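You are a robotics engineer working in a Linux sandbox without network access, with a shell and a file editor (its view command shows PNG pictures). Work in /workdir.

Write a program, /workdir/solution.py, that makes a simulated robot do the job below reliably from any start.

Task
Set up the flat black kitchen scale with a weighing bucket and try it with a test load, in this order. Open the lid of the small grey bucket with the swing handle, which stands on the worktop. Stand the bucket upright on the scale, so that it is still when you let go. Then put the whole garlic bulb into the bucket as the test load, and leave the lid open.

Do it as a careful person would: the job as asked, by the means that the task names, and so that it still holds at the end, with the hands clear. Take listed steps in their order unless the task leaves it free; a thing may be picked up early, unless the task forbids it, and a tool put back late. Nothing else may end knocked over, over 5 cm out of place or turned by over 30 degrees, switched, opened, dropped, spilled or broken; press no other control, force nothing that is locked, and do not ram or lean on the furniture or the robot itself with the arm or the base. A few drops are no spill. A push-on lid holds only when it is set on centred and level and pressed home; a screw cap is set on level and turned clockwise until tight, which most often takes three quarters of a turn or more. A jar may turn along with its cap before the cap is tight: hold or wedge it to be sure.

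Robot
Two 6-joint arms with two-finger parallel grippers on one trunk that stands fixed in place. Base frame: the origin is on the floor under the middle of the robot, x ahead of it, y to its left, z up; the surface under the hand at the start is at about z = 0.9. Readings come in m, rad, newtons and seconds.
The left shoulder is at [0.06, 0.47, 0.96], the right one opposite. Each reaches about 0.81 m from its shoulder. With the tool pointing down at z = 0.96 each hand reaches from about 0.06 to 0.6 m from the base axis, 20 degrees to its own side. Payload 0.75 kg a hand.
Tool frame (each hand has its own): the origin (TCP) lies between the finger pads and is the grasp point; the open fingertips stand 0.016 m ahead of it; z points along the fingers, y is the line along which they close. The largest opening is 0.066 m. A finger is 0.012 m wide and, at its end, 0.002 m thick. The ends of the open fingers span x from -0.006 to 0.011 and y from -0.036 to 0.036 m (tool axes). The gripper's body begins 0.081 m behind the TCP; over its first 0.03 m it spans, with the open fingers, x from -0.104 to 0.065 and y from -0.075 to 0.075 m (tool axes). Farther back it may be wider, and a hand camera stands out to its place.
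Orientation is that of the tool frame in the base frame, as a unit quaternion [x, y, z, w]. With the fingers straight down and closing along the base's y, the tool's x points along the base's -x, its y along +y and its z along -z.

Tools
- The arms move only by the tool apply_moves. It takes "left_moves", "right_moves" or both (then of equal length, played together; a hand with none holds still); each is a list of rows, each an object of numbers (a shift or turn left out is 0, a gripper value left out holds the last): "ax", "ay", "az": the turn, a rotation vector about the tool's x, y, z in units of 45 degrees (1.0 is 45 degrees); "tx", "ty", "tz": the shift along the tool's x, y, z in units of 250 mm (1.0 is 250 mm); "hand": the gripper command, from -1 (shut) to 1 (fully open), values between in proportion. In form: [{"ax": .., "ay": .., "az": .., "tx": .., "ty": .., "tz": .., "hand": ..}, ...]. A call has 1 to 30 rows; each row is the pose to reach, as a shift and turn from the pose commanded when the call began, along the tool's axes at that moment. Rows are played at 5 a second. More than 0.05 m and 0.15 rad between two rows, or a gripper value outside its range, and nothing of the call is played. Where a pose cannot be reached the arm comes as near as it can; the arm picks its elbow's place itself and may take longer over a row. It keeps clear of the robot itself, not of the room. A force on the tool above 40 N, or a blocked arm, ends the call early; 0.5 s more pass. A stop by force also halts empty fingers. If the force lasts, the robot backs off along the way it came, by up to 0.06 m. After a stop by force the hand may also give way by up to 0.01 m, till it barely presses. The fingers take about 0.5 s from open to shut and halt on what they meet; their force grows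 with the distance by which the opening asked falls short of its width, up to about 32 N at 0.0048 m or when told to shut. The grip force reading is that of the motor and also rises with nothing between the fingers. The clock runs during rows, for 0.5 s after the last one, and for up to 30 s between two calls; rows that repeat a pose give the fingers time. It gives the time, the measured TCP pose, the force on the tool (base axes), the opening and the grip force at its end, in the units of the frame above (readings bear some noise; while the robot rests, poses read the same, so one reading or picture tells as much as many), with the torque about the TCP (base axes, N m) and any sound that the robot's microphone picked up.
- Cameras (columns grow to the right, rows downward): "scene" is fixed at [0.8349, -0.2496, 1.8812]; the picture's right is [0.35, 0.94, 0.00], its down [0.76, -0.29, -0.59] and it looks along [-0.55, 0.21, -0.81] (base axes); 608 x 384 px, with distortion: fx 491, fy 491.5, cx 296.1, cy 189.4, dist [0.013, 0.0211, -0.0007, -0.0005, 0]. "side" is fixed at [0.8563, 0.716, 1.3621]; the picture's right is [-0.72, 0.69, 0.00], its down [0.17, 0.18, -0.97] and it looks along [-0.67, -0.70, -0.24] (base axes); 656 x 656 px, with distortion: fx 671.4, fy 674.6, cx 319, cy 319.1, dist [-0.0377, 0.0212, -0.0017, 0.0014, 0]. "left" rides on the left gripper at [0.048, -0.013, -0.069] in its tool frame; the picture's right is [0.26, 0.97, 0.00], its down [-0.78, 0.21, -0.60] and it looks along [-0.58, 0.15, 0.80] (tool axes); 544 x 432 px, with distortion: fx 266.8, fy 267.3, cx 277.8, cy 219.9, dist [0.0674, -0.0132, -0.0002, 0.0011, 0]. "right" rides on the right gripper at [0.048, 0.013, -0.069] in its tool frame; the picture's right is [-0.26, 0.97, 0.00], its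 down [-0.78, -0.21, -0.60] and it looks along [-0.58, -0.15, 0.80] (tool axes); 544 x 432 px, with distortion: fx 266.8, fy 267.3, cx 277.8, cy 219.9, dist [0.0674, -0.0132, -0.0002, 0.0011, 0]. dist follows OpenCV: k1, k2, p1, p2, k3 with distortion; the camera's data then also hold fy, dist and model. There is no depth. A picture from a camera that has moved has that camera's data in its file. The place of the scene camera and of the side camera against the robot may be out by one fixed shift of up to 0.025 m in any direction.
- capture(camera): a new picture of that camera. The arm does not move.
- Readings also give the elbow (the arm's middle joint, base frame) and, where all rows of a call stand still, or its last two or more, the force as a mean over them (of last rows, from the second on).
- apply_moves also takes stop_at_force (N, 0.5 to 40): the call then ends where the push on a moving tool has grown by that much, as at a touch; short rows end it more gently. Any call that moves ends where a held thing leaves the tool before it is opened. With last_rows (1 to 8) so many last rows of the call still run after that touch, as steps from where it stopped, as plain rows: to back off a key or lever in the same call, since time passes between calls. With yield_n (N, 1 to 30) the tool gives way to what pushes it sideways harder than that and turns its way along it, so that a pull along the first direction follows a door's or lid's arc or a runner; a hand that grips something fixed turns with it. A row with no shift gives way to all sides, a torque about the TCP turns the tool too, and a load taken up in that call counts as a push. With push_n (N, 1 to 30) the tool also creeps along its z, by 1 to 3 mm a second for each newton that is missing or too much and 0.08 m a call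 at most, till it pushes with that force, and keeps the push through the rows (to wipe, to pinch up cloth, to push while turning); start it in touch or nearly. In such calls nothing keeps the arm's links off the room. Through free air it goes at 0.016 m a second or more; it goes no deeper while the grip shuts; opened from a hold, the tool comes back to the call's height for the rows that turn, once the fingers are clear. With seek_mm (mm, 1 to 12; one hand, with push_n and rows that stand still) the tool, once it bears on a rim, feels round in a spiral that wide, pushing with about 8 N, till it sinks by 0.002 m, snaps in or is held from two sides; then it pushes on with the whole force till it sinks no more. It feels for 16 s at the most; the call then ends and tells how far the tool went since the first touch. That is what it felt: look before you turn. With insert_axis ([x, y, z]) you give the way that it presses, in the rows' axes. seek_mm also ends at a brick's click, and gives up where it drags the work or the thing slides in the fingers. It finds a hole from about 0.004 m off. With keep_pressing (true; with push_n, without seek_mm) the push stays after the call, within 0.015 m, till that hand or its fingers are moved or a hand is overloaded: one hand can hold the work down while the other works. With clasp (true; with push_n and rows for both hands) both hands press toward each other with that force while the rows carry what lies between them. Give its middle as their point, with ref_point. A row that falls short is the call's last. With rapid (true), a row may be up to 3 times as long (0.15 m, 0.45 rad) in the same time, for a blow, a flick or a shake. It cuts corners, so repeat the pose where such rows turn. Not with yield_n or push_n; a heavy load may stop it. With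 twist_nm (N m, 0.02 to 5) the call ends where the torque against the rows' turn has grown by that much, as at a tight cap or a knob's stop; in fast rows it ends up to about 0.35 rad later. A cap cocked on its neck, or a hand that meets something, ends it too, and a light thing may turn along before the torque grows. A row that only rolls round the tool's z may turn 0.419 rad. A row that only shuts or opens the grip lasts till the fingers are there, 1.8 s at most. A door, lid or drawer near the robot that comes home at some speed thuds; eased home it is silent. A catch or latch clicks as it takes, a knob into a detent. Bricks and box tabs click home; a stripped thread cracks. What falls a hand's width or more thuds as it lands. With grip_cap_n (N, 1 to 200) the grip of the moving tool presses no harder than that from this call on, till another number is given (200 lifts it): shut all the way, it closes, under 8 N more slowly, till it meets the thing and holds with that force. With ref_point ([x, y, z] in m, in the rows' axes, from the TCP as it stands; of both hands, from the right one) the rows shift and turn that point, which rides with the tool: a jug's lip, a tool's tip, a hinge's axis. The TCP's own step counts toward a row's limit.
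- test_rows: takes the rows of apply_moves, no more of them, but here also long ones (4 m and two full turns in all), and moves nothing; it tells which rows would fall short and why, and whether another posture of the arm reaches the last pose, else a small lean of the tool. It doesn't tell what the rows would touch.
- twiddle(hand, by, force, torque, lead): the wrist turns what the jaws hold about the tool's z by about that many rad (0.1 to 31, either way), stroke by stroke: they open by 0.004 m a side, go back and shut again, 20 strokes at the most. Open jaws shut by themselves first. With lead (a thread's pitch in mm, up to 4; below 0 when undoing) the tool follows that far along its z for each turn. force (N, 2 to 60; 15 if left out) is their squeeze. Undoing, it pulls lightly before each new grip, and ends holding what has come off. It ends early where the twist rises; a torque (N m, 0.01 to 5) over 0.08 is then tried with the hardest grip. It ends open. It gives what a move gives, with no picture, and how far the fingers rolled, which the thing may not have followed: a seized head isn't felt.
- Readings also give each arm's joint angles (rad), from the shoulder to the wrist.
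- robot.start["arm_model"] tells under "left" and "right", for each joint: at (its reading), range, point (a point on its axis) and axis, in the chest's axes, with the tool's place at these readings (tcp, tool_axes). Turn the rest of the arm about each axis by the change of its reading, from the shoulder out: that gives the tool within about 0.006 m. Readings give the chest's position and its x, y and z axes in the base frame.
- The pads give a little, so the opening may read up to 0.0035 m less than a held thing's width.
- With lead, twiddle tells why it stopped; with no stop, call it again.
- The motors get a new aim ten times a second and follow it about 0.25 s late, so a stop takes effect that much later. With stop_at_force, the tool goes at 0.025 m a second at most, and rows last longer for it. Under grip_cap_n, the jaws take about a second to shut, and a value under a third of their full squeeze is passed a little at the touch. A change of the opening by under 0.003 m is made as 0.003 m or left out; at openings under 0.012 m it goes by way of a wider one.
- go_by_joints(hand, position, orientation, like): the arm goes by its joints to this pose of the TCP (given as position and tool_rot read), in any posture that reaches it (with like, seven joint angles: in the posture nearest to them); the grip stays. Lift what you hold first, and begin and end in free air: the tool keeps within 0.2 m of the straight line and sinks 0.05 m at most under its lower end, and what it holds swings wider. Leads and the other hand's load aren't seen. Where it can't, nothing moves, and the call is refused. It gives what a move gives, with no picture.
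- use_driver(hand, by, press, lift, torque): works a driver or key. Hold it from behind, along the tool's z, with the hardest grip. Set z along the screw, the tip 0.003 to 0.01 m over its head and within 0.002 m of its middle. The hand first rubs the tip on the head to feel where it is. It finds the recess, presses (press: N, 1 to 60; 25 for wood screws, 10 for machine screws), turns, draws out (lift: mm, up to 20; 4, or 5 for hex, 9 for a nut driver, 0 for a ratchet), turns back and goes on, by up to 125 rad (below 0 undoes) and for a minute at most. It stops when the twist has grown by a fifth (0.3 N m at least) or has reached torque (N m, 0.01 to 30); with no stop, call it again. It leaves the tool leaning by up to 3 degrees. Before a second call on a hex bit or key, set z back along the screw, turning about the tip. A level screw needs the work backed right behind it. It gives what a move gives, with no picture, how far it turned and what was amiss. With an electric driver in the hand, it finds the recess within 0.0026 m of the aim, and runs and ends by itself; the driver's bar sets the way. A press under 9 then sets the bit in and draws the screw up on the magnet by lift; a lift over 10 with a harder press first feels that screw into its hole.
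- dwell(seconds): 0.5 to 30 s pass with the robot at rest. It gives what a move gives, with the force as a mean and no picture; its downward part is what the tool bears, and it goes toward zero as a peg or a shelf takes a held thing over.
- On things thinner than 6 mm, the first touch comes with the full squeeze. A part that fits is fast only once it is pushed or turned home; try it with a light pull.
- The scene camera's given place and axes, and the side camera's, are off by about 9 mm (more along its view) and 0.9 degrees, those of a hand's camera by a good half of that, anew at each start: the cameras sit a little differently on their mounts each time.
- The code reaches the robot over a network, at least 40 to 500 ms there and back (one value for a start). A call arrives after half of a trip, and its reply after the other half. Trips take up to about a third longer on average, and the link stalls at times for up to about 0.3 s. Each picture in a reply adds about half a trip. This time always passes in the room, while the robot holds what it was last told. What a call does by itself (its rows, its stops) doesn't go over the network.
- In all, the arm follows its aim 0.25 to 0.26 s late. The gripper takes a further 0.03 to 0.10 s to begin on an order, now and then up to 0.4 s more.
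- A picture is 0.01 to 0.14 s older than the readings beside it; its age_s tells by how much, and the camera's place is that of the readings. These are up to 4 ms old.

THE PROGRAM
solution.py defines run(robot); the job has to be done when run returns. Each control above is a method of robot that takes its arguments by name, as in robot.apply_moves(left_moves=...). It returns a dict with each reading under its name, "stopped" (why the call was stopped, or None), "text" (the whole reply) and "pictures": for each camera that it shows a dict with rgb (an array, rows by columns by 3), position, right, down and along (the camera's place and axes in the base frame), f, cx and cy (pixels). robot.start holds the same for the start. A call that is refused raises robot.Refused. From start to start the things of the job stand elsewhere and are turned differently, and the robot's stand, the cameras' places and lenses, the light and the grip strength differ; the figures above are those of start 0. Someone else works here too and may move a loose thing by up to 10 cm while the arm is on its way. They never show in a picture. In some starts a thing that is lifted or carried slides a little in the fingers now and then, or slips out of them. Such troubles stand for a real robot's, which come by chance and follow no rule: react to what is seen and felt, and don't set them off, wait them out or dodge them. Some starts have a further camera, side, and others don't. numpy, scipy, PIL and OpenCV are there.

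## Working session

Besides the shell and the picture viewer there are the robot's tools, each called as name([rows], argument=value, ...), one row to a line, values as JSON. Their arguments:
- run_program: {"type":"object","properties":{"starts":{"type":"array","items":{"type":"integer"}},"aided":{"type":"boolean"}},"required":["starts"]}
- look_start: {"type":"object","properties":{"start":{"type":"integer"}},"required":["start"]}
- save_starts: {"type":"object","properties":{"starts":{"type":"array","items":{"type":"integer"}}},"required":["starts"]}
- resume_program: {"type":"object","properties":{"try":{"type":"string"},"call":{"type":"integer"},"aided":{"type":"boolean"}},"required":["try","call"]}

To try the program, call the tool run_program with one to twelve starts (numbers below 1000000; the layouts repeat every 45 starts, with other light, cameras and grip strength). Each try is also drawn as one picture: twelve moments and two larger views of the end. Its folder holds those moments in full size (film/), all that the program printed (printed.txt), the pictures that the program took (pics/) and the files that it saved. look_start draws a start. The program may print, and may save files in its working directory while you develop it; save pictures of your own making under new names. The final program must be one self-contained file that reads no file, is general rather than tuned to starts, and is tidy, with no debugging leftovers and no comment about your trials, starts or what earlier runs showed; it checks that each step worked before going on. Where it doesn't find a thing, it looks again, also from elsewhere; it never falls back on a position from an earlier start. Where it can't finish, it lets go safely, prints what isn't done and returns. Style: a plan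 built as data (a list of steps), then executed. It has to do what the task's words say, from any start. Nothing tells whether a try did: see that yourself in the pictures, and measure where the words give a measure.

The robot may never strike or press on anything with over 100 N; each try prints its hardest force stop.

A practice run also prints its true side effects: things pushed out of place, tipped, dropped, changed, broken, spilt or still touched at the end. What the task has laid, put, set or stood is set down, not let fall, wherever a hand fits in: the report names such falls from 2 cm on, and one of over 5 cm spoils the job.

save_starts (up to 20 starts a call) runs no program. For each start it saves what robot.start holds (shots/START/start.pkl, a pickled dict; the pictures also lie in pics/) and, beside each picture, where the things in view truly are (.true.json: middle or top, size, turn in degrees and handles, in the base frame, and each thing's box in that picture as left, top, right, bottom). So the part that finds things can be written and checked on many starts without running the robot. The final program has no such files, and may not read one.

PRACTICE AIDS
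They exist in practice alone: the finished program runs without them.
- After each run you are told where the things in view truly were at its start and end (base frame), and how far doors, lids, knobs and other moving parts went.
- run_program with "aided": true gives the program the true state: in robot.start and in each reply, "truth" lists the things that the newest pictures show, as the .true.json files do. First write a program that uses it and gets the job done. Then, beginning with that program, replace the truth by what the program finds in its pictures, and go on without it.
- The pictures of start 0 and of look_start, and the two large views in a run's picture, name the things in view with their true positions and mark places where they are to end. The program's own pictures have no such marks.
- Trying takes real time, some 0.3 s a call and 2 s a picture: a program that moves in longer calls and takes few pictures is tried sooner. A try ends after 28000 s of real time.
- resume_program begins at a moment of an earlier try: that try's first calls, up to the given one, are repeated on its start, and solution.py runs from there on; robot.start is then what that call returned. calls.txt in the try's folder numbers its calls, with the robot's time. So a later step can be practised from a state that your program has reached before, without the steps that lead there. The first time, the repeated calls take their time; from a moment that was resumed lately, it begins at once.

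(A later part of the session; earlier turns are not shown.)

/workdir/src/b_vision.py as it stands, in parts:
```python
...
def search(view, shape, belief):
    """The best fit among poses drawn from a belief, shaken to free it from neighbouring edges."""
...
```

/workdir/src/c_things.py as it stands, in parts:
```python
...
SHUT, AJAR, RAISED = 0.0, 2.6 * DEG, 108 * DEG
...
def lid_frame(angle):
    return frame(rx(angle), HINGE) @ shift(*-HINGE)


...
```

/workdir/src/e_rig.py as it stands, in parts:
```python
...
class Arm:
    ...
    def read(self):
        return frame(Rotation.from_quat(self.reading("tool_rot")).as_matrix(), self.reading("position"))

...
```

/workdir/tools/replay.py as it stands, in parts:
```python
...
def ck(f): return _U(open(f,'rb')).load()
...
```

run_program(starts=[67,68,69,70,71,72,73,74], aided=true)

```text
start 67: the program ran to its end; ended at 538 s after 252 calls; force stops 0; side effects: none; picture: runs/032_start67/film.png
truly, at the start (base frame, m): food waste caddy lid middle [0.536, -0.169, 1.065], turned to -0.0 degrees (shut 0.0, open 108.0); food waste caddy middle [0.535, -0.169, 0.979], turned 97.0 degrees; kitchen scale pan top [0.512, 0.055, 0.918], turned -90.0 degrees; garlic bulb middle [0.417, 0.277, 0.926], turned 160.0 degrees; dish brush middle [0.378, -0.6, 0.92], turned -90.0 degrees; green bean middle [0.556, -0.482, 0.929], turned 22.0 degrees; green bean middle [0.536, -0.507, 0.908], turned 88.0 degrees; green bean middle [0.547, -0.513, 0.908], turned -92.0 degrees; green bean middle [0.561, -0.523, 0.924], turned -152.0 degrees; green bean middle [0.579, -0.499, 0.933], turned 24.0 degrees; food waste caddy handle middle [0.461, -0.177, 1.025], turned to -94.0 degrees (shut -94.0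, open 94.0); baby corn middle [0.57, -0.378, 0.925], turned 19.0 degrees; baby corn middle [0.541, -0.361, 0.911], turned -85.0 degrees; green bean middle [0.565, -0.507, 0.915], turned 126.0 degrees; green bean middle [0.56, -0.504, 0.908], turned 97.0 degrees; baby corn middle [0.578, -0.394, 0.922], turned 12.0 degrees
truly, at the end (base frame, m): food waste caddy lid middle [0.537, 0.147, 1.144], turned to 108.0 degrees (shut 0.0, open 108.0); food waste caddy middle [0.512, 0.052, 0.997], turned -15.0 degrees; kitchen scale pan top [0.512, 0.055, 0.918], turned -90.0 degrees; garlic bulb middle [0.529, 0.043, 0.948], turned 141.0 degrees; dish brush middle [0.378, -0.6, 0.92], turned -90.0 degrees; green bean middle [0.556, -0.482, 0.929], turned 22.0 degrees; green bean middle [0.536, -0.507, 0.908], turned 88.0 degrees; green bean middle [0.547, -0.513, 0.908], turned -92.0 degrees; green bean middle [0.561, -0.523, 0.924], turned -152.0 degrees; green bean middle [0.579, -0.499, 0.933], turned 24.0 degrees; baby corn middle [0.57, -0.378, 0.925], turned 19.0 degrees; baby corn middle [0.541, -0.361, 0.911], turned -85.0 degrees; green bean middle [0.565, -0.507, 0.915], turned 126.0 degrees; green bean middle [0.56, -0.504, 0.908], turned 97.0 degrees; baby corn middle [0.578, -0.394, 0.922], turned 12.0 degrees; green bean middle [0.573, -0.543, 0.921], turned 16.0 degrees
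truly, parts that move: food waste caddy lid turns from 0 (shut) to 108 (open) degrees: -0 at the start, -0 to 108 on the way, 108 at the end; food waste caddy handle turns from -94 (shut) to 94 (open) degrees: -94 at the start, -94 to 94 on the way, 94 at the end; kitchen scale tare button slides from 0 (shut) to 2 (open) mm: -0 at the start, -0 to -0 on the way, -0 at the end; top kitchen unit drawer slides from 0 (shut) to 643 (open) mm: 0 at the start, 0 to 0 on the way, 0 at the end; kettle switch turns from 0 (shut) to 14 (open) degrees: 0 at the start, 0 to 0 on the way, 0 at the end; kettle lid turns from 0 (shut) to 82 (open) degrees: -0 at the start, -0 to -0 on the way, -0 at the end
layout 22 [('noside',), ('pre', 'swing', 'bucket', 0.09, 15), ('pre', 'garlic', 'garlic', 0.09)]
   INJECT ('noside',)
END calls 252 pics 78 clock 538 cpu 116

start 68: the program ran to its end; ended at 621 s after 271 calls; force stops 0; side effects: none; picture: runs/032_start68/film.png
truly, at the start (base frame, m): food waste caddy lid middle [0.463, -0.106, 1.065], turned to -0.0 degrees (shut 0.0, open 108.0); food waste caddy middle [0.463, -0.105, 0.979], turned 19.0 degrees; kitchen scale pan top [0.562, 0.105, 0.918], turned -90.0 degrees; garlic bulb middle [0.51, 0.273, 0.926], turned -120.0 degrees; dish brush middle [0.428, -0.55, 0.92], turned -90.0 degrees; green bean middle [0.586, -0.457, 0.908], turned 88.0 degrees; green bean middle [0.606, -0.432, 0.929], turned 22.0 degrees; green bean middle [0.597, -0.463, 0.908], turned -92.0 degrees; green bean middle [0.611, -0.473, 0.924], turned -152.0 degrees; green bean middle [0.629, -0.449, 0.933], turned 24.0 degrees; green bean middle [0.623, -0.493, 0.921], turned 16.0 degrees; green bean middle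 [0.623, -0.501, 0.92], turned 18.0 degrees; green bean middle [0.61, -0.454, 0.908], turned 97.0 degrees; green bean middle [0.615, -0.457, 0.915], turned 126.0 degrees; green bean middle [0.63, -0.482, 0.93], turned -139.0 degrees; green bean middle [0.631, -0.483, 0.922], turned 12.0 degrees
truly, at the end (base frame, m): food waste caddy lid middle [0.566, 0.202, 1.144], turned to 108.0 degrees (shut 0.0, open 108.0); food waste caddy middle [0.566, 0.105, 0.997], turned 0.0 degrees; garlic bulb middle [0.589, 0.104, 0.948], turned -40.0 degrees; dish brush middle [0.428, -0.55, 0.92], turned -90.0 degrees; green bean middle [0.586, -0.457, 0.908], turned 88.0 degrees; green bean middle [0.606, -0.432, 0.929], turned 22.0 degrees; green bean middle [0.597, -0.463, 0.908], turned -92.0 degrees; green bean middle [0.611, -0.473, 0.924], turned -152.0 degrees; green bean middle [0.629, -0.449, 0.933], turned 24.0 degrees; green bean middle [0.623, -0.493, 0.921], turned 16.0 degrees; green bean middle [0.61, -0.454, 0.908], turned 97.0 degrees; green bean middle [0.623, -0.501, 0.92], turned 18.0 degrees; green bean middle [0.615, -0.457, 0.915], turned 126.0 degrees; green bean middle [0.63, -0.482, 0.93], turned -139.0 degrees; green bean middle [0.631, -0.483, 0.922], turned 12.0 degrees; green bean middle [0.631, -0.467, 0.923], turned -176.0 degrees
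truly, parts that move: food waste caddy lid turns from 0 (shut) to 108 (open) degrees: -0 at the start, -0 to 108 on the way, 108 at the end; food waste caddy handle turns from -94 (shut) to 94 (open) degrees: -94 at the start, -94 to 94 on the way, 94 at the end; kitchen scale tare button slides from 0 (shut) to 2 (open) mm: -0 at the start, -0 to -0 on the way, -0 at the end; top kitchen unit drawer slides from 0 (shut) to 643 (open) mm: 0 at the start, 0 to 0 on the way, 0 at the end; kettle switch turns from 0 (shut) to 14 (open) degrees: 0 at the start, 0 to 0 on the way, 0 at the end; kettle lid turns from 0 (shut) to 82 (open) degrees: -0 at the start, -0 to -0 on the way, -0 at the end; second kitchen unit drawer slides from 0 (shut) to 643 (open) mm: 0 at the start, 0 to 0 on the way, 0 at the end
layout 23 [('pre', 'pry', 'bucket', 0.07, -20), ('pre', 'carry', 'scale', 0.06), ('trouble', 'carry')]
END calls 271 pics 81 clock 620 cpu 124

start 69: the program ran to its end; ended at 1082 s after 544 calls; force stops 0; side effects: none; picture: runs/032_start69/film.png
truly, at the start (base frame, m): food waste caddy lid middle [0.417, -0.096, 1.065], turned to -0.0 degrees (shut 0.0, open 108.0); food waste caddy middle [0.418, -0.095, 0.979], turned -51.0 degrees; kitchen scale pan top [0.562, 0.205, 0.918], turned -90.0 degrees; garlic bulb middle [0.545, 0.34, 0.926], turned -75.0 degrees; dish brush middle [0.428, -0.45, 0.92], turned -90.0 degrees; green bean middle [0.586, -0.357, 0.908], turned 88.0 degrees; green bean middle [0.611, -0.373, 0.924], turned -152.0 degrees; tea towel middle [0.426, -0.75, 0.903], its own corners [[0.312, -0.917, 0.901], [0.317, -0.915, 0.903], [0.316, -0.908, 0.904], [0.316, -0.904, 0.906]], 27% lying open; green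 bean middle [0.623, -0.401, 0.92], turned 18.0 degrees; green bean middle [0.597, -0.363, 0.908], turned -92.0 degrees; green bean middle [0.623, -0.393, 0.921], turned 16.0 degrees; green bean middle [0.606, -0.332, 0.929], turned 22.0 degrees; green bean middle [0.622, -0.425, 0.908], turned 175.0 degrees; green bean middle [0.63, -0.382, 0.93], turned -139.0 degrees; green bean middle [0.631, -0.383, 0.922], turned 12.0 degrees; green bean middle [0.61, -0.354, 0.908], turned 97.0 degrees
truly, at the end (base frame, m): food waste caddy lid middle [0.523, -0.033, 1.126], turned to 108.0 degrees (shut 0.0, open 108.0); food waste caddy middle [0.439, -0.082, 0.979], turned -60.0 degrees; kitchen scale pan top [0.562, 0.205, 0.918], turned -90.0 degrees; garlic bulb middle [0.545, 0.34, 0.926], turned -75.0 degrees; dish brush middle [0.428, -0.45, 0.92], turned -90.0 degrees; food waste caddy handle middle [0.374, -0.12, 1.025], turned to 94.0 degrees (shut -94.0, open 94.0); green bean middle [0.586, -0.357, 0.908], turned 88.0 degrees; green bean middle [0.611, -0.373, 0.924], turned -152.0 degrees; tea towel middle [0.426, -0.75, 0.903], its own corners [[0.312, -0.917, 0.901], [0.317, -0.915, 0.903], [0.316, -0.908, 0.904], [0.316, -0.904, 0.906]], 27% lying open; green bean middle [0.623, -0.401, 0.92], turned 18.0 degrees; green bean middle [0.597, -0.363, 0.908], turned -92.0 degrees; green bean middle [0.623, -0.393, 0.921], turned 16.0 degrees; green bean middle [0.606, -0.332, 0.929], turned 22.0 degrees; green bean middle [0.622, -0.425, 0.908], turned 175.0 degrees; green bean middle [0.63, -0.382, 0.93], turned -139.0 degrees; green bean middle [0.631, -0.383, 0.922], turned 12.0 degrees
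truly, parts that move: food waste caddy lid turns from 0 (shut) to 108 (open) degrees: -0 at the start, -0 to 108 on the way, 108 at the end; food waste caddy handle turns from -94 (shut) to 94 (open) degrees: -94 at the start, -94 to 94 on the way, 94 at the end; kitchen scale tare button slides from 0 (shut) to 2 (open) mm: -0 at the start, -0 to -0 on the way, -0 at the end; top kitchen unit drawer slides from 0 (shut) to 643 (open) mm: 0 at the start, 0 to 0 on the way, 0 at the end; kettle lid turns from 0 (shut) to 82 (open) degrees: -0 at the start, -0 to -0 on the way, -0 at the end; kettle switch turns from 0 (shut) to 14 (open) degrees: 0 at the start, 0 to 0 on the way, 0 at the end
layout 24 [('noside',), ('pre', 'lift', 'bucket', 0.05, 10), ('post', 'garlic', 'garlic', 0.06)]
   INJECT ('noside',)
END calls 544 pics 194 clock 1082 cpu 233
unused [('post', 'garlic', 'garlic', 0.06)]

start 70: the program ran to its end; ended at 473 s after 205 calls; force stops 0; side effects: none; picture: runs/032_start70/film.png
truly, at the start (base frame, m): food waste caddy lid middle [0.52, 0.013, 1.065], turned to -0.0 degrees (shut 0.0, open 108.0); food waste caddy middle [0.52, 0.014, 0.979], turned -15.0 degrees; kitchen scale pan top [0.512, 0.205, 0.918], turned -90.0 degrees; garlic bulb middle [0.376, 0.346, 0.926], turned -40.0 degrees; dish brush middle [0.378, -0.45, 0.92], turned -90.0 degrees; green bean middle [0.536, -0.357, 0.908], turned 88.0 degrees; green bean middle [0.561, -0.373, 0.924], turned -152.0 degrees; green bean middle [0.573, -0.401, 0.92], turned 18.0 degrees; green bean middle [0.573, -0.393, 0.921], turned 16.0 degrees; green bean middle [0.547, -0.363, 0.908], turned -92.0 degrees; green bean middle [0.556, -0.332, 0.929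], turned 22.0 degrees; green bean middle [0.58, -0.382, 0.93], turned -139.0 degrees; green bean middle [0.572, -0.425, 0.908], turned 175.0 degrees; green bean middle [0.581, -0.383, 0.922], turned 12.0 degrees; green bean middle [0.579, -0.349, 0.933], turned 24.0 degrees; green bean middle [0.565, -0.357, 0.915], turned 126.0 degrees
truly, at the end (base frame, m): food waste caddy lid middle [0.481, 0.305, 1.144], turned to 108.0 degrees (shut 0.0, open 108.0); food waste caddy middle [0.479, 0.207, 0.997], turned -1.0 degrees; kitchen scale pan top [0.512, 0.205, 0.918], turned -90.0 degrees; garlic bulb middle [0.463, 0.241, 0.943], turned 137.0 degrees; dish brush middle [0.378, -0.45, 0.92], turned -90.0 degrees; green bean middle [0.536, -0.357, 0.908], turned 88.0 degrees; green bean middle [0.561, -0.373, 0.924], turned -152.0 degrees; green bean middle [0.573, -0.401, 0.92], turned 18.0 degrees; green bean middle [0.573, -0.393, 0.921], turned 16.0 degrees; green bean middle [0.547, -0.363, 0.908], turned -92.0 degrees; green bean middle [0.556, -0.332, 0.929], turned 22.0 degrees; green bean middle [0.58, -0.382, 0.93], turned -139.0 degrees; green bean middle [0.572, -0.425, 0.908], turned 175.0 degrees; green bean middle [0.581, -0.383, 0.922], turned 12.0 degrees; green bean middle [0.579, -0.349, 0.933], turned 24.0 degrees; green bean middle [0.565, -0.357, 0.915], turned 126.0 degrees
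truly, parts that move: food waste caddy lid turns from 0 (shut) to 108 (open) degrees: -0 at the start, -0 to 108 on the way, 108 at the end; food waste caddy handle turns from -94 (shut) to 94 (open) degrees: -94 at the start, -94 to 94 on the way, 94 at the end; kitchen scale tare button slides from 0 (shut) to 2 (open) mm: -0 at the start, -0 to -0 on the way, -0 at the end; kettle switch turns from 0 (shut) to 14 (open) degrees: 0 at the start, 0 to 0 on the way, 0 at the end; top kitchen unit drawer slides from 0 (shut) to 643 (open) mm: 0 at the start, 0 to 0 on the way, 0 at the end; kettle lid turns from 0 (shut) to 82 (open) degrees: -0 at the start, -0 to -0 on the way, -0 at the end
layout 25 [('pre', 'carry', 'bucket', 0.09, 0), ('gslip', 0.0)]
END calls 205 pics 71 clock 473 cpu 107

start 71: the program ran to its end; ended at 776 s after 378 calls; force stops 0; side effects: whole garlic on the floor; picture: runs/032_start71/film.png
truly, at the start (base frame, m): food waste caddy lid middle [0.507, -0.173, 1.065], turned to -0.0 degrees (shut 0.0, open 108.0); food waste caddy middle [0.508, -0.174, 0.979], turned -121.0 degrees; kitchen scale pan top [0.662, 0.105, 0.918], turned -90.0 degrees; garlic bulb middle [0.55, 0.283, 0.926], turned 88.0 degrees; dish brush middle [0.528, -0.55, 0.92], turned -90.0 degrees; food waste caddy handle middle [0.572, -0.212, 1.025], turned to -94.0 degrees (shut -94.0, open 94.0)
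truly, at the end (base frame, m): food waste caddy lid middle [0.689, 0.201, 1.144], turned to 108.0 degrees (shut 0.0, open 108.0); food waste caddy middle [0.664, 0.107, 0.997], turned -15.0 degrees; dish brush middle [0.528, -0.55, 0.92], turned -90.0 degrees
truly, parts that move: food waste caddy lid turns from 0 (shut) to 108 (open) degrees: -0 at the start, -0 to 108 on the way, 108 at the end; food waste caddy handle turns from -94 (shut) to 94 (open) degrees: -94 at the start, -94 to 94 on the way, 94 at the end; kitchen scale tare button slides from 0 (shut) to 2 (open) mm: -0 at the start, -0 to -0 on the way, -0 at the end; top kitchen unit drawer slides from 0 (shut) to 643 (open) mm: 0 at the start, 0 to 0 on the way, 0 at the end; kettle switch turns from 0 (shut) to 14 (open) degrees: 0 at the start, 0 to 0 on the way, 0 at the end; kettle lid turns from 0 (shut) to 82 (open) degrees: -0 at the start, -0 to -0 on the way, -0 at the end; second kitchen unit drawer slides from 0 (shut) to 643 (open) mm: 0 at the start, 0 to 0 on the way, 0 at the end; tap spout turns from 0 (shut) to 60 (open) degrees: 0 at the start, 0 to 0 on the way, 0 at the end
layout 26 [('post', 'swing', 'bucket', 0.05, 0), ('gslip', 0.5)]
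END calls 378 pics 157 clock 776 cpu 165

start 72: the program ran to its end; ended at 313 s after 155 calls; force stops 0; side effects: none; picture: runs/032_start72/film.png
truly, at the start (base frame, m): food waste caddy lid middle [0.441, -0.073, 1.065], turned to -0.0 degrees (shut 0.0, open 108.0); food waste caddy middle [0.442, -0.073, 0.979], turned -75.0 degrees; kitchen scale pan top [0.512, 0.155, 0.918], turned -90.0 degrees; garlic bulb middle [0.564, 0.354, 0.926], turned -175.0 degrees; dish brush middle [0.378, -0.5, 0.92], turned -90.0 degrees; green bean middle [0.536, -0.407, 0.908], turned 88.0 degrees; green bean middle [0.561, -0.423, 0.924], turned -152.0 degrees; green bean middle [0.556, -0.382, 0.929], turned 22.0 degrees; green bean middle [0.547, -0.413, 0.908], turned -92.0 degrees; green bean middle [0.573, -0.451, 0.92], turned 18.0 degrees; green bean middle [0.573, -0.443, 0.921], turned 16.0 degrees; green bean middle [0.579, -0.399, 0.933], turned 24.0 degrees; green bean middle [0.58, -0.432, 0.93], turned -139.0 degrees; green bean middle [0.565, -0.407, 0.915], turned 126.0 degrees; green bean middle [0.581, -0.433, 0.922], turned 12.0 degrees; green bean middle [0.56, -0.404, 0.908], turned 97.0 degrees
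truly, at the end (base frame, m): food waste caddy lid middle [0.514, 0.254, 1.144], turned to 108.0 degrees (shut 0.0, open 108.0); food waste caddy middle [0.513, 0.156, 0.997], turned -1.0 degrees; kitchen scale pan top [0.512, 0.155, 0.918], turned -90.0 degrees; garlic bulb middle [0.513, 0.158, 0.948], turned 105.0 degrees; dish brush middle [0.378, -0.5, 0.92], turned -90.0 degrees; green bean middle [0.536, -0.407, 0.908], turned 88.0 degrees; green bean middle [0.561, -0.423, 0.924], turned -152.0 degrees; green bean middle [0.556, -0.382, 0.929], turned 22.0 degrees; green bean middle [0.547, -0.413, 0.908], turned -92.0 degrees; green bean middle [0.573, -0.451, 0.92], turned 18.0 degrees; green bean middle [0.573, -0.443, 0.921], turned 16.0 degrees; green bean middle [0.579, -0.399, 0.933], turned 24.0 degrees; green bean middle [0.58, -0.432, 0.93], turned -139.0 degrees; green bean middle [0.565, -0.407, 0.915], turned 126.0 degrees; green bean middle [0.581, -0.433, 0.922], turned 12.0 degrees; green bean middle [0.56, -0.404, 0.908], turned 97.0 degrees
truly, parts that move: food waste caddy lid turns from 0 (shut) to 108 (open) degrees: -0 at the start, -0 to 108 on the way, 108 at the end; food waste caddy handle turns from -94 (shut) to 94 (open) degrees: -94 at the start, -94 to 94 on the way, 94 at the end; kitchen scale tare button slides from 0 (shut) to 2 (open) mm: -0 at the start, -0 to -0 on the way, -0 at the end; top kitchen unit drawer slides from 0 (shut) to 643 (open) mm: 0 at the start, 0 to 0 on the way, 0 at the end; kettle switch turns from 0 (shut) to 14 (open) degrees: 0 at the start, 0 to 0 on the way, 0 at the end
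layout 27 [('noside',), ('post', 'pry', 'bucket', 0.04, 0), ('midscale', 2, 0.05)]
   INJECT ('noside',)
END calls 155 pics 50 clock 313 cpu 67

start 73: the program ran to its end; ended at 371 s after 174 calls; force stops 0; side effects: none; picture: runs/032_start73/film.png
truly, at the start (base frame, m): food waste caddy lid middle [0.445, -0.071, 1.065], turned to -0.0 degrees (shut 0.0, open 108.0); food waste caddy middle [0.446, -0.071, 0.979], turned -97.0 degrees; kitchen scale pan top [0.512, 0.155, 0.918], turned -90.0 degrees; garlic bulb middle [0.473, 0.346, 0.926], turned -112.0 degrees; dish brush middle [0.378, -0.5, 0.92], turned -90.0 degrees; green bean middle [0.536, -0.407, 0.908], turned 88.0 degrees; green bean middle [0.561, -0.423, 0.924], turned -152.0 degrees; green bean middle [0.556, -0.382, 0.929], turned 22.0 degrees; green bean middle [0.547, -0.413, 0.908], turned -92.0 degrees; green bean middle [0.573, -0.451, 0.92], turned 18.0 degrees; green bean middle [0.573, -0.443, 0.921], turned 16.0 degrees; green bean middle [0.579, -0.399, 0.933], turned 24.0 degrees; green bean middle [0.58, -0.432, 0.93], turned -139.0 degrees; green bean middle [0.565, -0.407, 0.915], turned 126.0 degrees; green bean middle [0.581, -0.433, 0.922], turned 12.0 degrees; green bean middle [0.56, -0.404, 0.908], turned 97.0 degrees
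truly, at the end (base frame, m): food waste caddy lid middle [0.512, 0.258, 1.144], turned to 108.0 degrees (shut 0.0, open 108.0); food waste caddy middle [0.512, 0.16, 0.997], turned 0.0 degrees; kitchen scale pan top [0.512, 0.155, 0.918], turned -90.0 degrees; garlic bulb middle [0.541, 0.17, 0.95], turned -139.0 degrees; dish brush middle [0.378, -0.5, 0.92], turned -90.0 degrees; green bean middle [0.536, -0.407, 0.908], turned 88.0 degrees; green bean middle [0.561, -0.423, 0.924], turned -152.0 degrees; green bean middle [0.556, -0.382, 0.929], turned 22.0 degrees; green bean middle [0.547, -0.413, 0.908], turned -92.0 degrees; green bean middle [0.573, -0.451, 0.92], turned 18.0 degrees; green bean middle [0.573, -0.443, 0.921], turned 16.0 degrees; green bean middle [0.579, -0.399, 0.933], turned 24.0 degrees; green bean middle [0.58, -0.432, 0.93], turned -139.0 degrees; green bean middle [0.565, -0.407, 0.915], turned 126.0 degrees; green bean middle [0.56, -0.404, 0.908], turned 97.0 degrees; green bean middle [0.581, -0.433, 0.922], turned 12.0 degrees
truly, parts that move: food waste caddy lid turns from 0 (shut) to 108 (open) degrees: -0 at the start, -0 to 108 on the way, 108 at the end; food waste caddy handle turns from -94 (shut) to 94 (open) degrees: -94 at the start, -94 to 94 on the way, 94 at the end; kitchen scale tare button slides from 0 (shut) to 2 (open) mm: -0 at the start, -0 to -0 on the way, -0 at the end; kettle switch turns from 0 (shut) to 14 (open) degrees: 0 at the start, 0 to 0 on the way, 0 at the end; top kitchen unit drawer slides from 0 (shut) to 643 (open) mm: 0 at the start, 0 to 0 on the way, 0 at the end; kettle lid turns from 0 (shut) to 82 (open) degrees: -0 at the start, -0 to -0 on the way, -0 at the end
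layout 28 [('post', 'lift', 'bucket', 0.06, 0), ('trouble', 'garlic')]
END calls 174 pics 59 clock 370 cpu 89

start 74: the program ran to its end; ended at 455 s after 212 calls; force stops 0; side effects: none; picture: runs/032_start74/film.png
truly, at the start (base frame, m): food waste caddy lid middle [0.634, -0.261, 1.065], turned to -0.0 degrees (shut 0.0, open 108.0); food waste caddy middle [0.634, -0.26, 0.979], turned 5.0 degrees; kitchen scale pan top [0.512, -0.045, 0.918], turned -90.0 degrees; garlic bulb middle [0.484, 0.186, 0.926], turned 65.0 degrees; baby corn middle [0.541, -0.461, 0.911], turned -85.0 degrees; baby corn middle [0.554, -0.458, 0.917], turned -84.0 degrees; baby corn middle [0.57, -0.478, 0.925], turned 19.0 degrees; baby corn middle [0.578, -0.494, 0.922], turned 12.0 degrees; green bean middle [0.556, -0.582, 0.929], turned 22.0 degrees; dish brush middle [0.378, -0.7, 0.92], turned -90.0 degrees; baby corn middle [0.567, -0.444, 0.91], turned -62.0 degrees; green bean middle [0.536, -0.607, 0.908], turned 88.0 degrees; green bean middle [0.547, -0.613, 0.908], turned -92.0 degrees; baby corn middle [0.587, -0.46, 0.915], turned 115.0 degrees; green bean middle [0.579, -0.599, 0.933], turned 24.0 degrees; green bean middle [0.594, -0.563, 0.929], turned 7.0 degrees
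truly, at the end (base frame, m): food waste caddy lid middle [0.421, -0.067, 1.144], turned to 108.0 degrees (shut 0.0, open 108.0); food waste caddy middle [0.516, -0.044, 0.997], turned 104.0 degrees; kitchen scale pan top [0.512, -0.045, 0.918], turned -90.0 degrees; garlic bulb middle [0.506, -0.017, 0.942], turned 101.0 degrees; baby corn middle [0.541, -0.461, 0.911], turned -85.0 degrees; baby corn middle [0.554, -0.458, 0.917], turned -84.0 degrees; baby corn middle [0.57, -0.478, 0.925], turned 19.0 degrees; baby corn middle [0.578, -0.494, 0.922], turned 12.0 degrees; green bean middle [0.556, -0.582, 0.929], turned 22.0 degrees; dish brush middle [0.378, -0.7, 0.92], turned -90.0 degrees; baby corn middle [0.567, -0.444, 0.91], turned -62.0 degrees; green bean middle [0.536, -0.607, 0.908], turned 88.0 degrees; green bean middle [0.547, -0.613, 0.908], turned -92.0 degrees; baby corn middle [0.587, -0.46, 0.915], turned 115.0 degrees; green bean middle [0.579, -0.599, 0.933], turned 24.0 degrees; green bean middle [0.594, -0.563, 0.929], turned 7.0 degrees
truly, parts that move: food waste caddy lid turns from 0 (shut) to 108 (open) degrees: -0 at the start, -0 to 108 on the way, 108 at the end; food waste caddy handle turns from -94 (shut) to 94 (open) degrees: -94 at the start, -94 to 94 on the way, 94 at the end; kitchen scale tare button slides from 0 (shut) to 2 (open) mm: -0 at the start, -0 to -0 on the way, -0 at the end; kettle switch turns from 0 (shut) to 14 (open) degrees: 0 at the start, 0 to 0 on the way, 0 at the end; top kitchen unit drawer slides from 0 (shut) to 643 (open) mm: 0 at the start, 0 to 0 on the way, 0 at the end; kettle lid turns from 0 (shut) to 82 (open) degrees: -0 at the start, -0 to -0 on the way, -0 at the end; tap spout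 turns from 0 (shut) to 60 (open) degrees: 0 at the start, 0 to 0 on the way, 0 at the end
layout 29 [('noside',), ('post', 'carry', 'bucket', 0.06, 0), ('post', 'garlic', 'garlic', 0.03)]
   INJECT ('noside',)
END calls 212 pics 62 clock 455 cpu 72
```

```bash
cd /workdir && tools/lg.sh runs/032_start6[78]* runs/032_start7* | sed -E 's/\{#[0-9]+ garlic watch True[^}]*\}/g+/g; s/\{#[0-9]+ garlic watch False[^}]*\}/g-/g' | cut -c1-2500
```

```text
== 032_start67; FIND#2 [#25 s right NO .29/94 0.0] [#31 s right NO .17/110 0.0] [#33 s right NO .25/128 0.0] F24; DRAG1#40 l-#41(.03) F25; SWING {INJECT ('pre', 'swing', 'bucket', 0.09, 15)} {shifted bucket [ 30. -85.]}#58 r+#88(.31) [#61 b right OK .18/243 103.4N] F14 {the bucket has been moved}; FIND#61 F16 ERR 5mm 179° HANDLE -94 true -94.0; PRY#64 l-#8(.33) F17 ERR 5mm 179° HANDLE -94 true -94.0 {the lid's catch still holds}; FIND#88 F18; SWING#94 r+#72(.28) F16; PRY#105 r+#7(.30) F24; LIFT#123 r+#7(.29) F24; DRAG2#135 r+#20(-.02) F15; CARRY#150 l+#12(.23) <#163 .66/339 dz-32 z4/4 w10.1> <#170 .69/368 dz-9 z4/4 w11.0> F25 TILT 1 {the lid has slid in the fingers}; FIND#174 F19; CARRY#178 l+#12(.23) <#193 .65/266 dz-7 z33/34 w12.2> <#197 .71/277 dz-9 z36/36 w13.6> F25; GARLIC {INJECT ('pre', 'garlic', 'garlic', 0.09)} {shifted garlic [ 32. -84.]}#211 F13 {the garlic is not where it was}; FIND#217 F14; FINDG#222 F14; GARLIC#225 F24; CHECK#244 {#246 peek 0.67} F18
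== 032_start68; FIND#2 F23; SWING#34 r+#79(.32) F16; PRY {INJECT ('pre', 'pry', 'bucket', 0.07, -20)} {shifted bucket [ 24. -66.]}#46 r+#9(.33) [#48 b right OK .11/314 98.1N] F6 {the bucket has been moved}; FIND#48 F8 ERR 2mm 179° HANDLE 94 true 94.0; DRAG1#52 r-#8(.14) F19 ERR 2mm 178° HANDLE 94 true 94.0; SWING#70 r-#16(.31) F19 ERR 3mm 179° HANDLE -94 true -94.0; PRY#87 l+#9(.34) F28 ERR 1mm 178° HANDLE -94 true -94.0 {the lid's catch still holds}; FIND#110 F19; DRAG1#115 l-#52(.29) F24; SWING#134 r+#79(.32) F26; PRY#148 r+#9(.33) F17; LIFT#169 r+#9(.32) F26; CARRY {INJECT ('pre', 'carry', 'scale', 0.06)} {shifted scale [-13. 59.]}#182 l+#10(.24) [#192 s right OK .17/90 63.6N] F16 {the scale is not where it was}; FIND#194 F19; CARRY#199 l+#10(.23) F26 {INJECT ('trouble', 'carry')} {injected}; FIND#233 F14; GARLIC#238 F24; CHECK#262 {#265 peek 0.82} F26
== 032_start70; FIND#2 [#11 b right NO .44/220 0.0] [#20 b right NO .48/192 0.0] F23 ERR 9mm 1°; DRAG1#37 l+#58(.34) F20 ERR 9mm 1°; SWING#52 l+#78(.32) F24; PRY#64 r+#9(.33) F15; LIFT#81 r+#11(.35) F24; CARRY {INJECT ('pre', 'carry', 'bucket', 0.09, 0)} {shifted bucket [ 30. -85.]}#94 l+#12(.20) [#98 b left NO .23/298 0.0] [#100 b left NO .22/316 0.0] [#102 b left NO .29/368 0.0] F22 ERR 82mm 1° {the bucket is not where it was}; FIND#102 F12; CARRY#107 l+#8(.28) F27 ERR 12mm 1°; GARLIC#143 {INJECT ('gslip', 0.0)} F25 ERR 12mm 1° {the garlic has slipped from the fingers}; FIND#168 F21 ERR 10mm 1°; FINDG#172 F6 ERR 10mm 1°; GARLIC#176 F27 ERR 10mm 1°; CHECK#197 {#199 peek 0.82} F26 ERR 10mm 1°
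== 032_start71; FIND#2 F24; SWING#34 r+#16(.32) {INJECT ('post', 'swing', 'bucket', 0.05, 0)} {shifted bucket [ 17. -47.]} F15; SWING#46 r+#16(.33) F19; PRY#57 r+#8(.33) F15; LIFT#73 r+#12(.32) F23 ERR 9mm 0°; DRAG2#85 r-#45(-1.11) F17; DRAG2#103; CARRY#103 l+#12(-.04) F26; GARLIC#140 {INJECT ('gslip', 0.5)} F31 {the garlic has slipped from the fingers}; FIND#162 F11; FINDG#166 {#236 peek 0.30} F26 {the garlic can't be seen}; FIND#236 F20; FINDG#240 {#313 peek 0.32} F28 {the garlic can't be seen}; FIND#313 F16; FINDG#319 F23; GARLIC#352 {no arm reaches both the garlic and the bucket}; FIND#352 F16; GARLIC#357 {no arm reaches both the garlic and the bucket}; FIND#357 F22; GARLIC#361 {no arm reaches both the garlic and the bucket}; FIND#361 F5; GARLIC#365 {no arm reaches both the garlic and the bucket}; FIND#365 F24; GARLIC#369 {no arm reaches both the garlic and the bucket}; FIND#369 F20; GARLIC#373 {no arm reaches both the garlic and the bucket}; FIND#373 F19; Not done: put the garlic into the bucket; check the result and clear the hands
== 032_start72; FIND#2 F23; SWING#28 l+#79(.32) F23; PRY#39 r+#8(.33) {INJECT ('post', 'pry', 'bucket', 0.04, 0)} {shifted bucket [ 13. -38.]} F15; LIFT#57 r+#10(.35) F23; DRAG2#69 l-#26(.05) F19; CARRY#90 l+#8(.24) {INJECT ('midscale', 2, 0.05)} {shifted scale [ 18. -47.]} [#119 s right OK .08/76 51.6N] F29; GARLIC#128 F24; CHECK#147 {#149 peek 0.70} F16
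== 032_start73; FIND#2 F23; SWING#35 r+#16(.32) F17; PRY#47 l+#9(.33) F30; LIFT#63 r+#10(.34) {INJECT ('post', 'lift', 'bucket', 0.06, 0)} {shifted bucket [ 20. -57.]} F21; DRAG2#77 l-#26(.07) F30; CARRY#98 l+#8(.28) F27; GARLIC#135 F22 {INJECT ('trouble', 'garlic')} {injected}; FIND#162 F6; CHECK#166 {#168 peek 0.89} F15
== 032_start74; FIND#2 F20 {the left arm finds no place to look from}; FIND#15 F27; SWING#33 r+#75(.28) F19; PRY#45 r-#4(.24) F22; LIFT#65 r-#2(.24) F23; DRAG2#81 r-#26(-.23) F17; CARRY#101 r+#10(.24) {INJECT ('post', 'carry', 'bucket', 0.06, 0)} {shifted bucket [ 20. -57.]} F18 ERR 60mm 3° {the fingers missed the lid}; FIND#116 F15; CARRY#120 r+#10(.27) F23; GARLIC#157 {INJECT ('post', 'garlic', 'garlic', 0.03)} {shifted garlic [ 11. -28.]} {#170 STOP row 1 (left hand): the held thing left the tool; the commanded pose is now the measured one} F22 {the left arm ended its move early: stopped in row 1 (left hand): the held thing left the tool; the commanded p}; FIND#172 F16; FINDG#177 F14; GARLIC#181 F30; CHECK#203 {#206 peek 0.87} F20
```

```bash
cd /workdir && tools/lg.sh runs/032_start69 | sed -E 's/\{#[0-9]+ garlic watch True[^}]*\}/g+/g; s/\{#[0-9]+ garlic watch False[^}]*\}/g-/g' | cut -c1-3500
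```

```text
== 032_start69; FIND#2 F21; SWING#30 l+#73(.28) F23; PRY#41 r+#8(.33) F14; LIFT {INJECT ('pre', 'lift', 'bucket', 0.05, 10)} {shifted bucket [-50. -5.]}#62 r+#8(.30) [#64 b right OK .26/222 61.8N] F9 {the bucket has been moved}; FIND#64 F16; LIFT#67 r+#8(.31) F19; CARRY#79 l+#12(.09) <#94 .71/196 dz-10 z25/26 w12.3> F26 {the lid has slid in the fingers}; FIND#124 F17; CARRY#128 l+#12(.08) <#141 .68/297 dz-10 z31/32 w12.3> F27 TILT 1 {the lid has slid in the fingers}; FIND#167 F16; CARRY#171 l+#12(.09) <#186 .68/276 dz-8 z35/35 w12.3> F27 {the lid has slid in the fingers}; FIND#216 F17; CARRY#220 l+#12(.10) <#234 .72/345 dz-9 z27/27 w12.3> F28 TILT 1 {the lid has slid in the fingers}; FIND#263 F19; CARRY#267 l+#12(.13) <#284 .68/258 dz-7 z29/28 w12.3> F27 {the lid has slid in the fingers}; FIND#314 F13; CARRY#318 l+#12(.15) <#335 .65/274 dz-11 z30/31 w12.3> F25 TILT 1 {the lid has slid in the fingers}; FIND#357 F18; CARRY#361 l+#12(.16) <#377 .70/378 dz-8 z33/32 w12.3> F25 TILT 1 {the lid has slid in the fingers}; FIND#403 F5; CARRY#407 l+#12(.16) F27 TILT 1 {the lid has slid in the fingers}; FIND#452 F20; CARRY#456 l+#12(.16) <#470 .71/323 dz-8 z30/30 w12.3> <#472 .73/401 dz-7 z32/31 w12.9> F26 TILT 1 {the lid has slid in the fingers}; FIND#499 F18; CARRY#503 l+#12(.17) <#517 .73/319 dz-7 z28/28 w12.3> F26 {the lid has slid in the fingers}; FIND#539 F18; Not done: stand the bucket on the scale; find the garlic; put the garlic into the bucket; check the result and clear the hands
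```

```bash
cd /workdir && awk '/^stand the bucket/{n++} n>=1&&n<=3' runs/032_start69/log.txt | grep -v "watch scale" | cut -c1-150 | head -70; grep -n "" runs/032_start70/log.txt | sed -n '/stand the bucket/,$p' | cut -c1-170 | tail -52
```

```text
stand the bucket on the scale
   #79 clock 183
   way left+ merit 0.09 spare 0.18 #12
   #82 watch bucket left OK 0.63/300/1 0.62/299/0 moved 0.7
   #94 hold 0.71/196 dz -10 rot 4 z 25 w 12.3 true 26 tilt 6
   #96 hold 0.68/240 dz -6 rot 3 z 32 w 12.9 true 33 tilt 3
   #98 hold 0.74/276 dz -4 rot 2 z 37 w 13.3 true 37 tilt 1
   #100 hold 0.75/248 dz -1 rot 1 z 46 w 13.3 true 47 tilt 1
   #102 hold 0.73/239 dz 1 rot 0 z 45 w 13.6 true 45 tilt 0
   #104 hold 0.72/236 dz -1 rot 0 z 44 w 13.6 true 44 tilt 0
   #107 hold 0.74/267 dz -3 rot 1 z 43 w 14.0 true 43 tilt 1
   #109 hold 0.74/286 dz 0 rot 0 z 43 w 14.0 true 44 tilt 0
   #111 hold 0.72/261 dz -0 rot 0 z 46 w 14.0 true 47 tilt 0
   #113 hold 0.73/249 dz -0 rot 0 z 47 w 14.0 true 48 tilt 0
   #115 hold 0.73/213 dz 0 rot 0 z 47 w 14.0 true 48 tilt 1
   #120 hold 0.63/176 dz 2 rot 1 z 11 w 14.0 true 10 tilt 0
   #122 est 0.432 -0.102 0.900 tab -147 lid 108 handle -94 | TRUE 0.431 -0.104 0.900 tab -148 tilt 0 lid 108.0 handle 94.0 cpu 11 pics 45
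  the lid has slid in the fingers
find the things
   #124 clock 264
   #128 watch bucket right OK 0.55/291/0 0.67/379/1 0.58/291/0 0.67/379/1 moved 0.3
   #128 est 0.430 -0.104 0.900 tab -147 lid 108 handle -94 | TRUE 0.432 -0.105 0.900 tab -148 tilt 0 lid 108.0 handle 94.0 cpu 5 pics 47
stand the bucket on the scale
   #128 clock 274
   way left+ merit 0.08 spare 0.18 #12
   #131 watch bucket left OK 0.66/281/1 0.66/281/0 moved 1.1
   #141 hold 0.68/297 dz -10 rot 5 z 31 w 12.3 true 32 tilt 4
   #144 hold 0.73/405 dz -5 rot 3 z 34 w 12.9 true 34 tilt 3
   #147 hold 0.72/395 dz -3 rot 1 z 40 w 13.3 true 40 tilt 1
   #149 hold 0.70/328 dz -0 rot 1 z 44 w 13.6 true 44 tilt 1
   #151 hold 0.70/322 dz -1 rot 0 z 43 w 13.6 true 44 tilt 0
   #154 hold 0.71/411 dz -2 rot 1 z 42 w 13.6 true 43 tilt 0
   #156 hold 0.74/431 dz 0 rot 1 z 44 w 13.6 true 44 tilt 0
   #158 hold 0.73/337 dz -0 rot 0 z 46 w 13.6 true 47 tilt 0
   #160 hold 0.70/287 dz -1 rot 0 z 44 w 13.6 true 46 tilt 1
   #163 hold 0.68/265 dz -1 rot 1 z 10 w 13.6 true 12 tilt 1
   #165 est 0.431 -0.097 0.900 tab -148 lid 108 handle -94 | TRUE 0.429 -0.100 0.900 tab -148 tilt 1 lid 108.0 handle 94.0 cpu 11 pics 60
  the lid has slid in the fingers
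find the things
   #167 clock 347
   #171 watch bucket right OK 0.54/301/0 0.65/396/2 0.54/306/1 0.65/396/2 moved 1.0
   #171 est 0.428 -0.099 0.901 tab -148 lid 108 handle -94 | TRUE 0.430 -0.100 0.900 tab -148 tilt 0 lid 108.0 handle 94.0 cpu 5 pics 62
stand the bucket on the scale
   #171 clock 358
   way left+ merit 0.09 spare 0.19 #12
   #174 watch bucket left OK 0.63/302/0 0.62/300/0 moved 1.0
   #186 hold 0.68/276 dz -8 rot 4 z 35 w 12.3 true 35 tilt 4
   #188 hold 0.70/258 dz -6 rot 3 z 39 w 12.9 true 40 tilt 3
   #190 hold 0.74/265 dz -3 rot 1 z 40 w 13.3 true 40 tilt 1
   #192 hold 0.73/275 dz -1 rot 1 z 42 w 13.3 true 42 tilt 1
   #194 hold 0.73/273 dz -1 rot 1 z 42 w 13.6 true 42 tilt 0
   #196 hold 0.74/272 dz 0 rot 0 z 44 w 13.6 true 44 tilt 1
   #199 hold 0.71/289 dz -1 rot 1 z 40 w 13.6 true 40 tilt 0
   #201 hold 0.73/299 dz -1 rot 0 z 44 w 13.6 true 44 tilt 1
   #203 hold 0.68/304 dz -0 rot 0 z 38 w 13.6 true 38 tilt 1
   #205 hold 0.64/284 dz 1 rot 0 z 45 w 13.6 true 45 tilt 0
   #207 hold 0.65/246 dz -0 rot 0 z 42 w 13.6 true 42 tilt 1
   #212 hold 0.66/291 dz -1 rot 0 z 10 w 13.6 true 11 tilt 0
   #214 est 0.428 -0.096 0.900 tab -148 lid 108 handle -94 | TRUE 0.427 -0.096 0.900 tab -149 tilt 0 lid 108.0 handle 94.0 cpu 12 pics 77
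  the lid has slid in the fingers
find the things
   #216 clock 437
   #220 watch bucket right OK 0.53/320/0 0.68/411/4 0.56/321/0 0.68/411/4 moved 1.4
   #220 est 0.425 -0.094 0.901 tab -148 lid 108 handle -94 | TRUE 0.427 -0.096 0.900 tab -149 tilt 0 lid 108.0 handle 94.0 cpu 5 pics 79
57:   #102 watch bucket left NO 0.29/368/5 0.37/267/8 moved 0.0
58:   #102 est 0.491 -0.114 0.900 tab -109 lid 108 handle -94 | TRUE 0.465 -0.036 0.900 tab -110 tilt 0 lid 108.0 handle 94.0 cpu 6 pics 39
59:  the bucket is not where it was
60:find the things
61:   #102 clock 262
62:   #107 watch bucket right OK 0.50/318/0 0.64/425/0 0.49/319/0 0.64/425/0 moved 0.4
63:   #107 est 0.460 -0.030 0.900 tab -109 lid 108 handle -94 | TRUE 0.465 -0.036 0.900 tab -110 tilt 0 lid 108.0 handle 94.0 cpu 7 pics 42
64:stand the bucket on the scale
65:   #107 clock 274
66:   way left+ merit 0.28 spare 0.35 #8
67:   #110 watch bucket left OK 0.76/305/2 0.76/306/2 moved 1.0
68:   #117 watch scale right OK 0.73/85/3 0.81/84/2 moved 1.1
69:   #122 hold 0.65/293 dz -2 rot 2 z 33 w 11.7 true 32 tilt 2
70:   #124 hold 0.67/304 dz -1 rot 1 z 38 w 11.7 true 36 tilt 1
71:   #126 hold 0.67/286 dz -1 rot 0 z 44 w 11.7 true 42 tilt 1
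72:   #128 hold 0.67/282 dz 0 rot 0 z 44 w 11.9 true 42 tilt 0
73:   #130 hold 0.66/274 dz -1 rot 0 z 43 w 11.9 true 41 tilt 1
74:   #132 hold 0.67/264 dz -0 rot 0 z 44 w 11.9 true 43 tilt 1
75:   #134 hold 0.66/255 dz 0 rot 0 z 42 w 11.9 true 41 tilt 0
76:   #135 watch scale right OK 0.80/50/1 0.87/49/1 moved 0.8
77:   #137 hold 0.63/291 dz 0 rot 0 z 32 w 11.9 true 30 tilt 0
78:   #143 watch bucket right OK 0.64/290/0 0.64/290/0 moved 3.5
79:   #143 est 0.470 0.215 0.919 tab -90 lid 108 handle -94 | TRUE 0.479 0.207 0.918 tab -91 tilt 0 lid 108.0 handle 94.0 cpu 12 pics 55
80:put the garlic into the bucket
81:   #143 clock 348
82:   #147 garlic watch True [0.367 0.353 0.92 ]
83:   #150 garlic watch True [0.368 0.354 0.92 ]
84:   INJECT ('gslip', 0.0)
85:   #163 watch bucket scene OK 0.73/200/1 0.73/200/0 moved 0.7
86:   #166 est 0.470 0.215 0.919 tab -90 lid 108 handle -94 | TRUE 0.479 0.207 0.918 tab -91 tilt 0 lid 108.0 handle 94.0 cpu 2 pics 58
87:  the garlic has slipped from the fingers
88:find the things
89:   #168 clock 403
90:   #172 watch bucket left OK 0.64/217/0 0.72/346/0 0.63/212/3 0.72/346/0 moved 0.8
91:   #172 est 0.472 0.215 0.918 tab -90 lid 108 handle -94 | TRUE 0.479 0.207 0.918 tab -91 tilt 0 lid 108.0 handle 94.0 cpu 7 pics 61
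92:find the garlic
93:   #172 clock 408
94:   #176 garlic watch True [0.369 0.363 0.92 ]
95:   #176 est 0.472 0.215 0.918 tab -90 lid 108 handle -94 | TRUE 0.479 0.207 0.918 tab -91 tilt 0 lid 108.0 handle 94.0 cpu 1 pics 64
96:put the garlic into the bucket
97:   #176 clock 418
98:   #178 garlic watch True [0.368 0.362 0.92 ]
99:   #183 garlic watch True [0.367 0.362 0.92 ]
100:   #192 watch bucket scene OK 0.73/197/0 0.73/198/0 moved 0.3
101:   #196 heard thud
102:   #197 est 0.472 0.215 0.918 tab -90 lid 108 handle -94 | TRUE 0.479 0.207 0.918 tab -91 tilt 0 lid 108.0 handle 94.0 cpu 2 pics 67
103:check the result and clear the hands
104:   #197 clock 457
105:   #199 peek 0.82
106:   #202 watch bucket left OK 0.71/338/0 0.71/338/0 moved 3.1
107:   #203 watch scale left OK 0.90/45/4 0.95/45/0 moved 3.4
108:   #205 est 0.470 0.213 0.918 tab -90 lid 108 handle -94 | TRUE 0.479 0.207 0.918 tab -91 tilt 0 lid 108.0 handle 94.0 cpu 2 pics 71
```

```bash
cd /workdir && P=runs/032_start69/pics; ls $P | grep png | sed -n '36,52p' | tr '\n' ' '; python3 - <<'E'
exec(open('/workdir/tools/replay.py').read())
for d in ['runs/032_start69','runs/032_start67','runs/031_start58','runs/031_start59','runs/031_start62','runs/030_start50','runs/031_start64']:
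  last=None
  for f in sorted(glob.glob(d+'/ck*.pkl')):
    n,T,job=ck(f)
    h=getattr(job,'hold',None)
    if h is not None and (last is None or norm(h-last)>1e-9):
        L=inv(lid_frame(RAISED))@h;last=h
        print(d[5:],n,'tcp on lid',np.round(1000*L[:3,3]),'z',np.round(L[:3,2],2),'y',np.round(L[:3,1],2))
E
```

```text
110_right.png 111_right.png 115_right.png 118_right.png 120_right.png 122_right.png 124_right.png 126_right.png 130_right.png 132_right.png 134_right.png 136_right.png 138_right.png 144_right.png 150_scene.png 153_right.png 157_left.png 032_start69 124 tcp on lid [ 13.  54. 166.] z [-1.   -0.04  0.  ] y [-0.01  0.18 -0.98]
032_start69 167 tcp on lid [ 15.  53. 163.] z [-1.   -0.06  0.01] y [-0.02  0.19 -0.98]
032_start69 216 tcp on lid [ 15.  52. 165.] z [-1.   -0.04  0.  ] y [-0.01  0.18 -0.98]
032_start69 263 tcp on lid [ 12.  51. 165.] z [-1.   -0.05  0.  ] y [-0.01  0.19 -0.98]
032_start69 314 tcp on lid [ 14.  52. 166.] z [-1.   -0.05  0.  ] y [-0.01  0.18 -0.98]
032_start69 357 tcp on lid [ 14.  54. 166.] z [-1.   -0.04  0.  ] y [-0.01  0.2  -0.98]
032_start69 403 tcp on lid [ 14.  52. 165.] z [-1.   -0.04  0.  ] y [-0.01  0.19 -0.98]
032_start69 452 tcp on lid [ 11.  49. 165.] z [-1.   -0.04  0.  ] y [-0.01  0.17 -0.98]
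032_start69 499 tcp on lid [ 12.  51. 166.] z [-1.   -0.04  0.01] y [-0.01  0.2  -0.98]
032_start69 539 tcp on lid [ 14.  51. 164.] z [-1.   -0.05  0.01] y [-0.01  0.18 -0.98]
032_start67 174 tcp on lid [  9.  76. 166.] z [-1.   -0.05 -0.04] y [ 0.03  0.19 -0.98]
032_start67 211 tcp on lid [ 16.  55. 163.] z [-1.   -0.04  0.  ] y [-0.01  0.17 -0.98]
031_start58 114 tcp on lid [  9.  58. 168.] z [-0.96 -0.26 -0.02] y [ 0.    0.05 -1.  ]
031_start59 144 tcp on lid [-14.  52. 167.] z [ 0.97 -0.26 -0.02] y [ 0.01 -0.05  1.  ]
031_start62 119 tcp on lid [ 14.  57. 165.] z [-1.   -0.04  0.  ] y [-0.    0.03 -1.  ]
030_start50 123 tcp on lid [-13.  48. 167.] z [ 1.   -0.04 -0.  ] y [ 0.   -0.03  1.  ]
030_start50 223 tcp on lid [-16.  73. 167.] z [ 1.   -0.04 -0.  ] y [-0.01 -0.25  0.97]
030_start50 338 tcp on lid [-14.  62. 167.] z [ 1.   -0.02  0.  ] y [-0.   -0.05  1.  ]
031_start64 138 tcp on lid [ 11.  53. 164.] z [-0.97 -0.26 -0.01] y [ 0.01  0.04 -1.  ]
```

```bash
cd /workdir && python3 - <<'E'
import glob,re
rows=[]
for d in sorted(glob.glob('runs/02[679]_*')+glob.glob('runs/03[012]_*')):
    if d.endswith('69'): continue
    try: L=open(d+'/log.txt').read().splitlines()
    except: continue
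    cur=None
    for l in L:
        if not l.startswith(' '): cur=[d[5:],None,[]] if l.startswith('stand') else None; rows+=[cur] if cur else []
        elif cur and ' way ' in l: cur[1]=int(l.split('#')[1]);cur.append(l.split()[1])
        elif cur and ' hold ' in l:
            m=re.search(r'dz (\S+) rot (\S+) z (\S+)(?: w (\S+))?',l)
            if m: cur[2].append((int(m[1]),int(m[2]),float(m[4] or 0)))
for r in sorted([r for r in rows if r[2]],key=lambda r:r[1]//2):
    print(r[0],r[3][0]+r[3][-1],(-22,0,22,44,60,75,88)[r[1]//2],'dz',[h[0] for h in r[2]],'w',r[2][0][2],r[2][-1][2])
E
```

```text
031_start51 l+ 60 dz [-6, -1, -1, 0, 0, 0, -1] w 11.8 11.8
032_start70 l+ 60 dz [-2, -1, -1, 0, -1, 0, 0, 0] w 11.7 11.9
032_start72 l+ 60 dz [-4, -2, 1, -1, 0, 0, 0, 0] w 11.4 11.4
032_start73 l+ 60 dz [-5, -1, 0, 0, 0, 0, 0, -1] w 11.3 11.7
031_start57 l- 75 dz [-4, 0, 0, 0, 0, 0, -1] w 11.5 11.5
031_start58 l+ 75 dz [-12, 0, 0, 1, 0, 1, 0, -2] w 11.5 11.5
031_start59 l+ 75 dz [-8, 0, 0, 1, 1, -1, -1, 0] w 11.7 11.7
031_start64 l+ 75 dz [-4, -1, -1, 0, 0, -1, -1] w 11.6 11.6
032_start68 l+ 75 dz [-3, -1, 0, -1, 0, 0] w 11.6 11.6
032_start74 r+ 75 dz [-3, 0, -1, -1, 0, 0, 0, 0, -1] w 11.5 11.5
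029_start50 r+ 88 dz [-33, -16, -25, -17, -8] w 7.5 10.0
030_start50 r+ 88 dz [-1] w 11.5 11.5
030_start50 r+ 88 dz [-30, -4, -8, -8] w 11.0 12.0
030_start50 r+ 88 dz [-8, -1, 0, 0, 0, 0, 0, -9] w 11.5 11.8
031_start50 r+ 88 dz [-1, -1, 0, -1, -1, 0, -1] w 11.5 11.5
031_start60 l- 88 dz [-3, -1, -2, -2, 0, 0, 0, 0] w 11.5 12.0
031_start61 l+ 88 dz [-1, -1, 0, -1, 0, 0, 0] w 11.5 11.5
031_start62 l+ 88 dz [-7, -1, -2, 0, 0, 0, 0, -1, 0] w 11.6 11.6
031_start63 l- 88 dz [-3, 0, -2, 0, 0, -1, 0] w 11.5 11.6
031_start65 l+ 88 dz [-2, 0, -1, 0, 0, 0, 0] w 11.5 11.5
031_start66 r- 88 dz [-4, 0, 0, 1, 0, 0, 0, 0] w 11.5 11.5
032_start67 l+ 88 dz [-32, 0, -5, -9] w 10.1 11.0
032_start67 l+ 88 dz [-7, -6, -9, -1, -1, 1] w 12.2 13.6
032_start71 l+ 88 dz [-2, -1, 0, -1, 0, 0, 0] w 11.4 11.4
```

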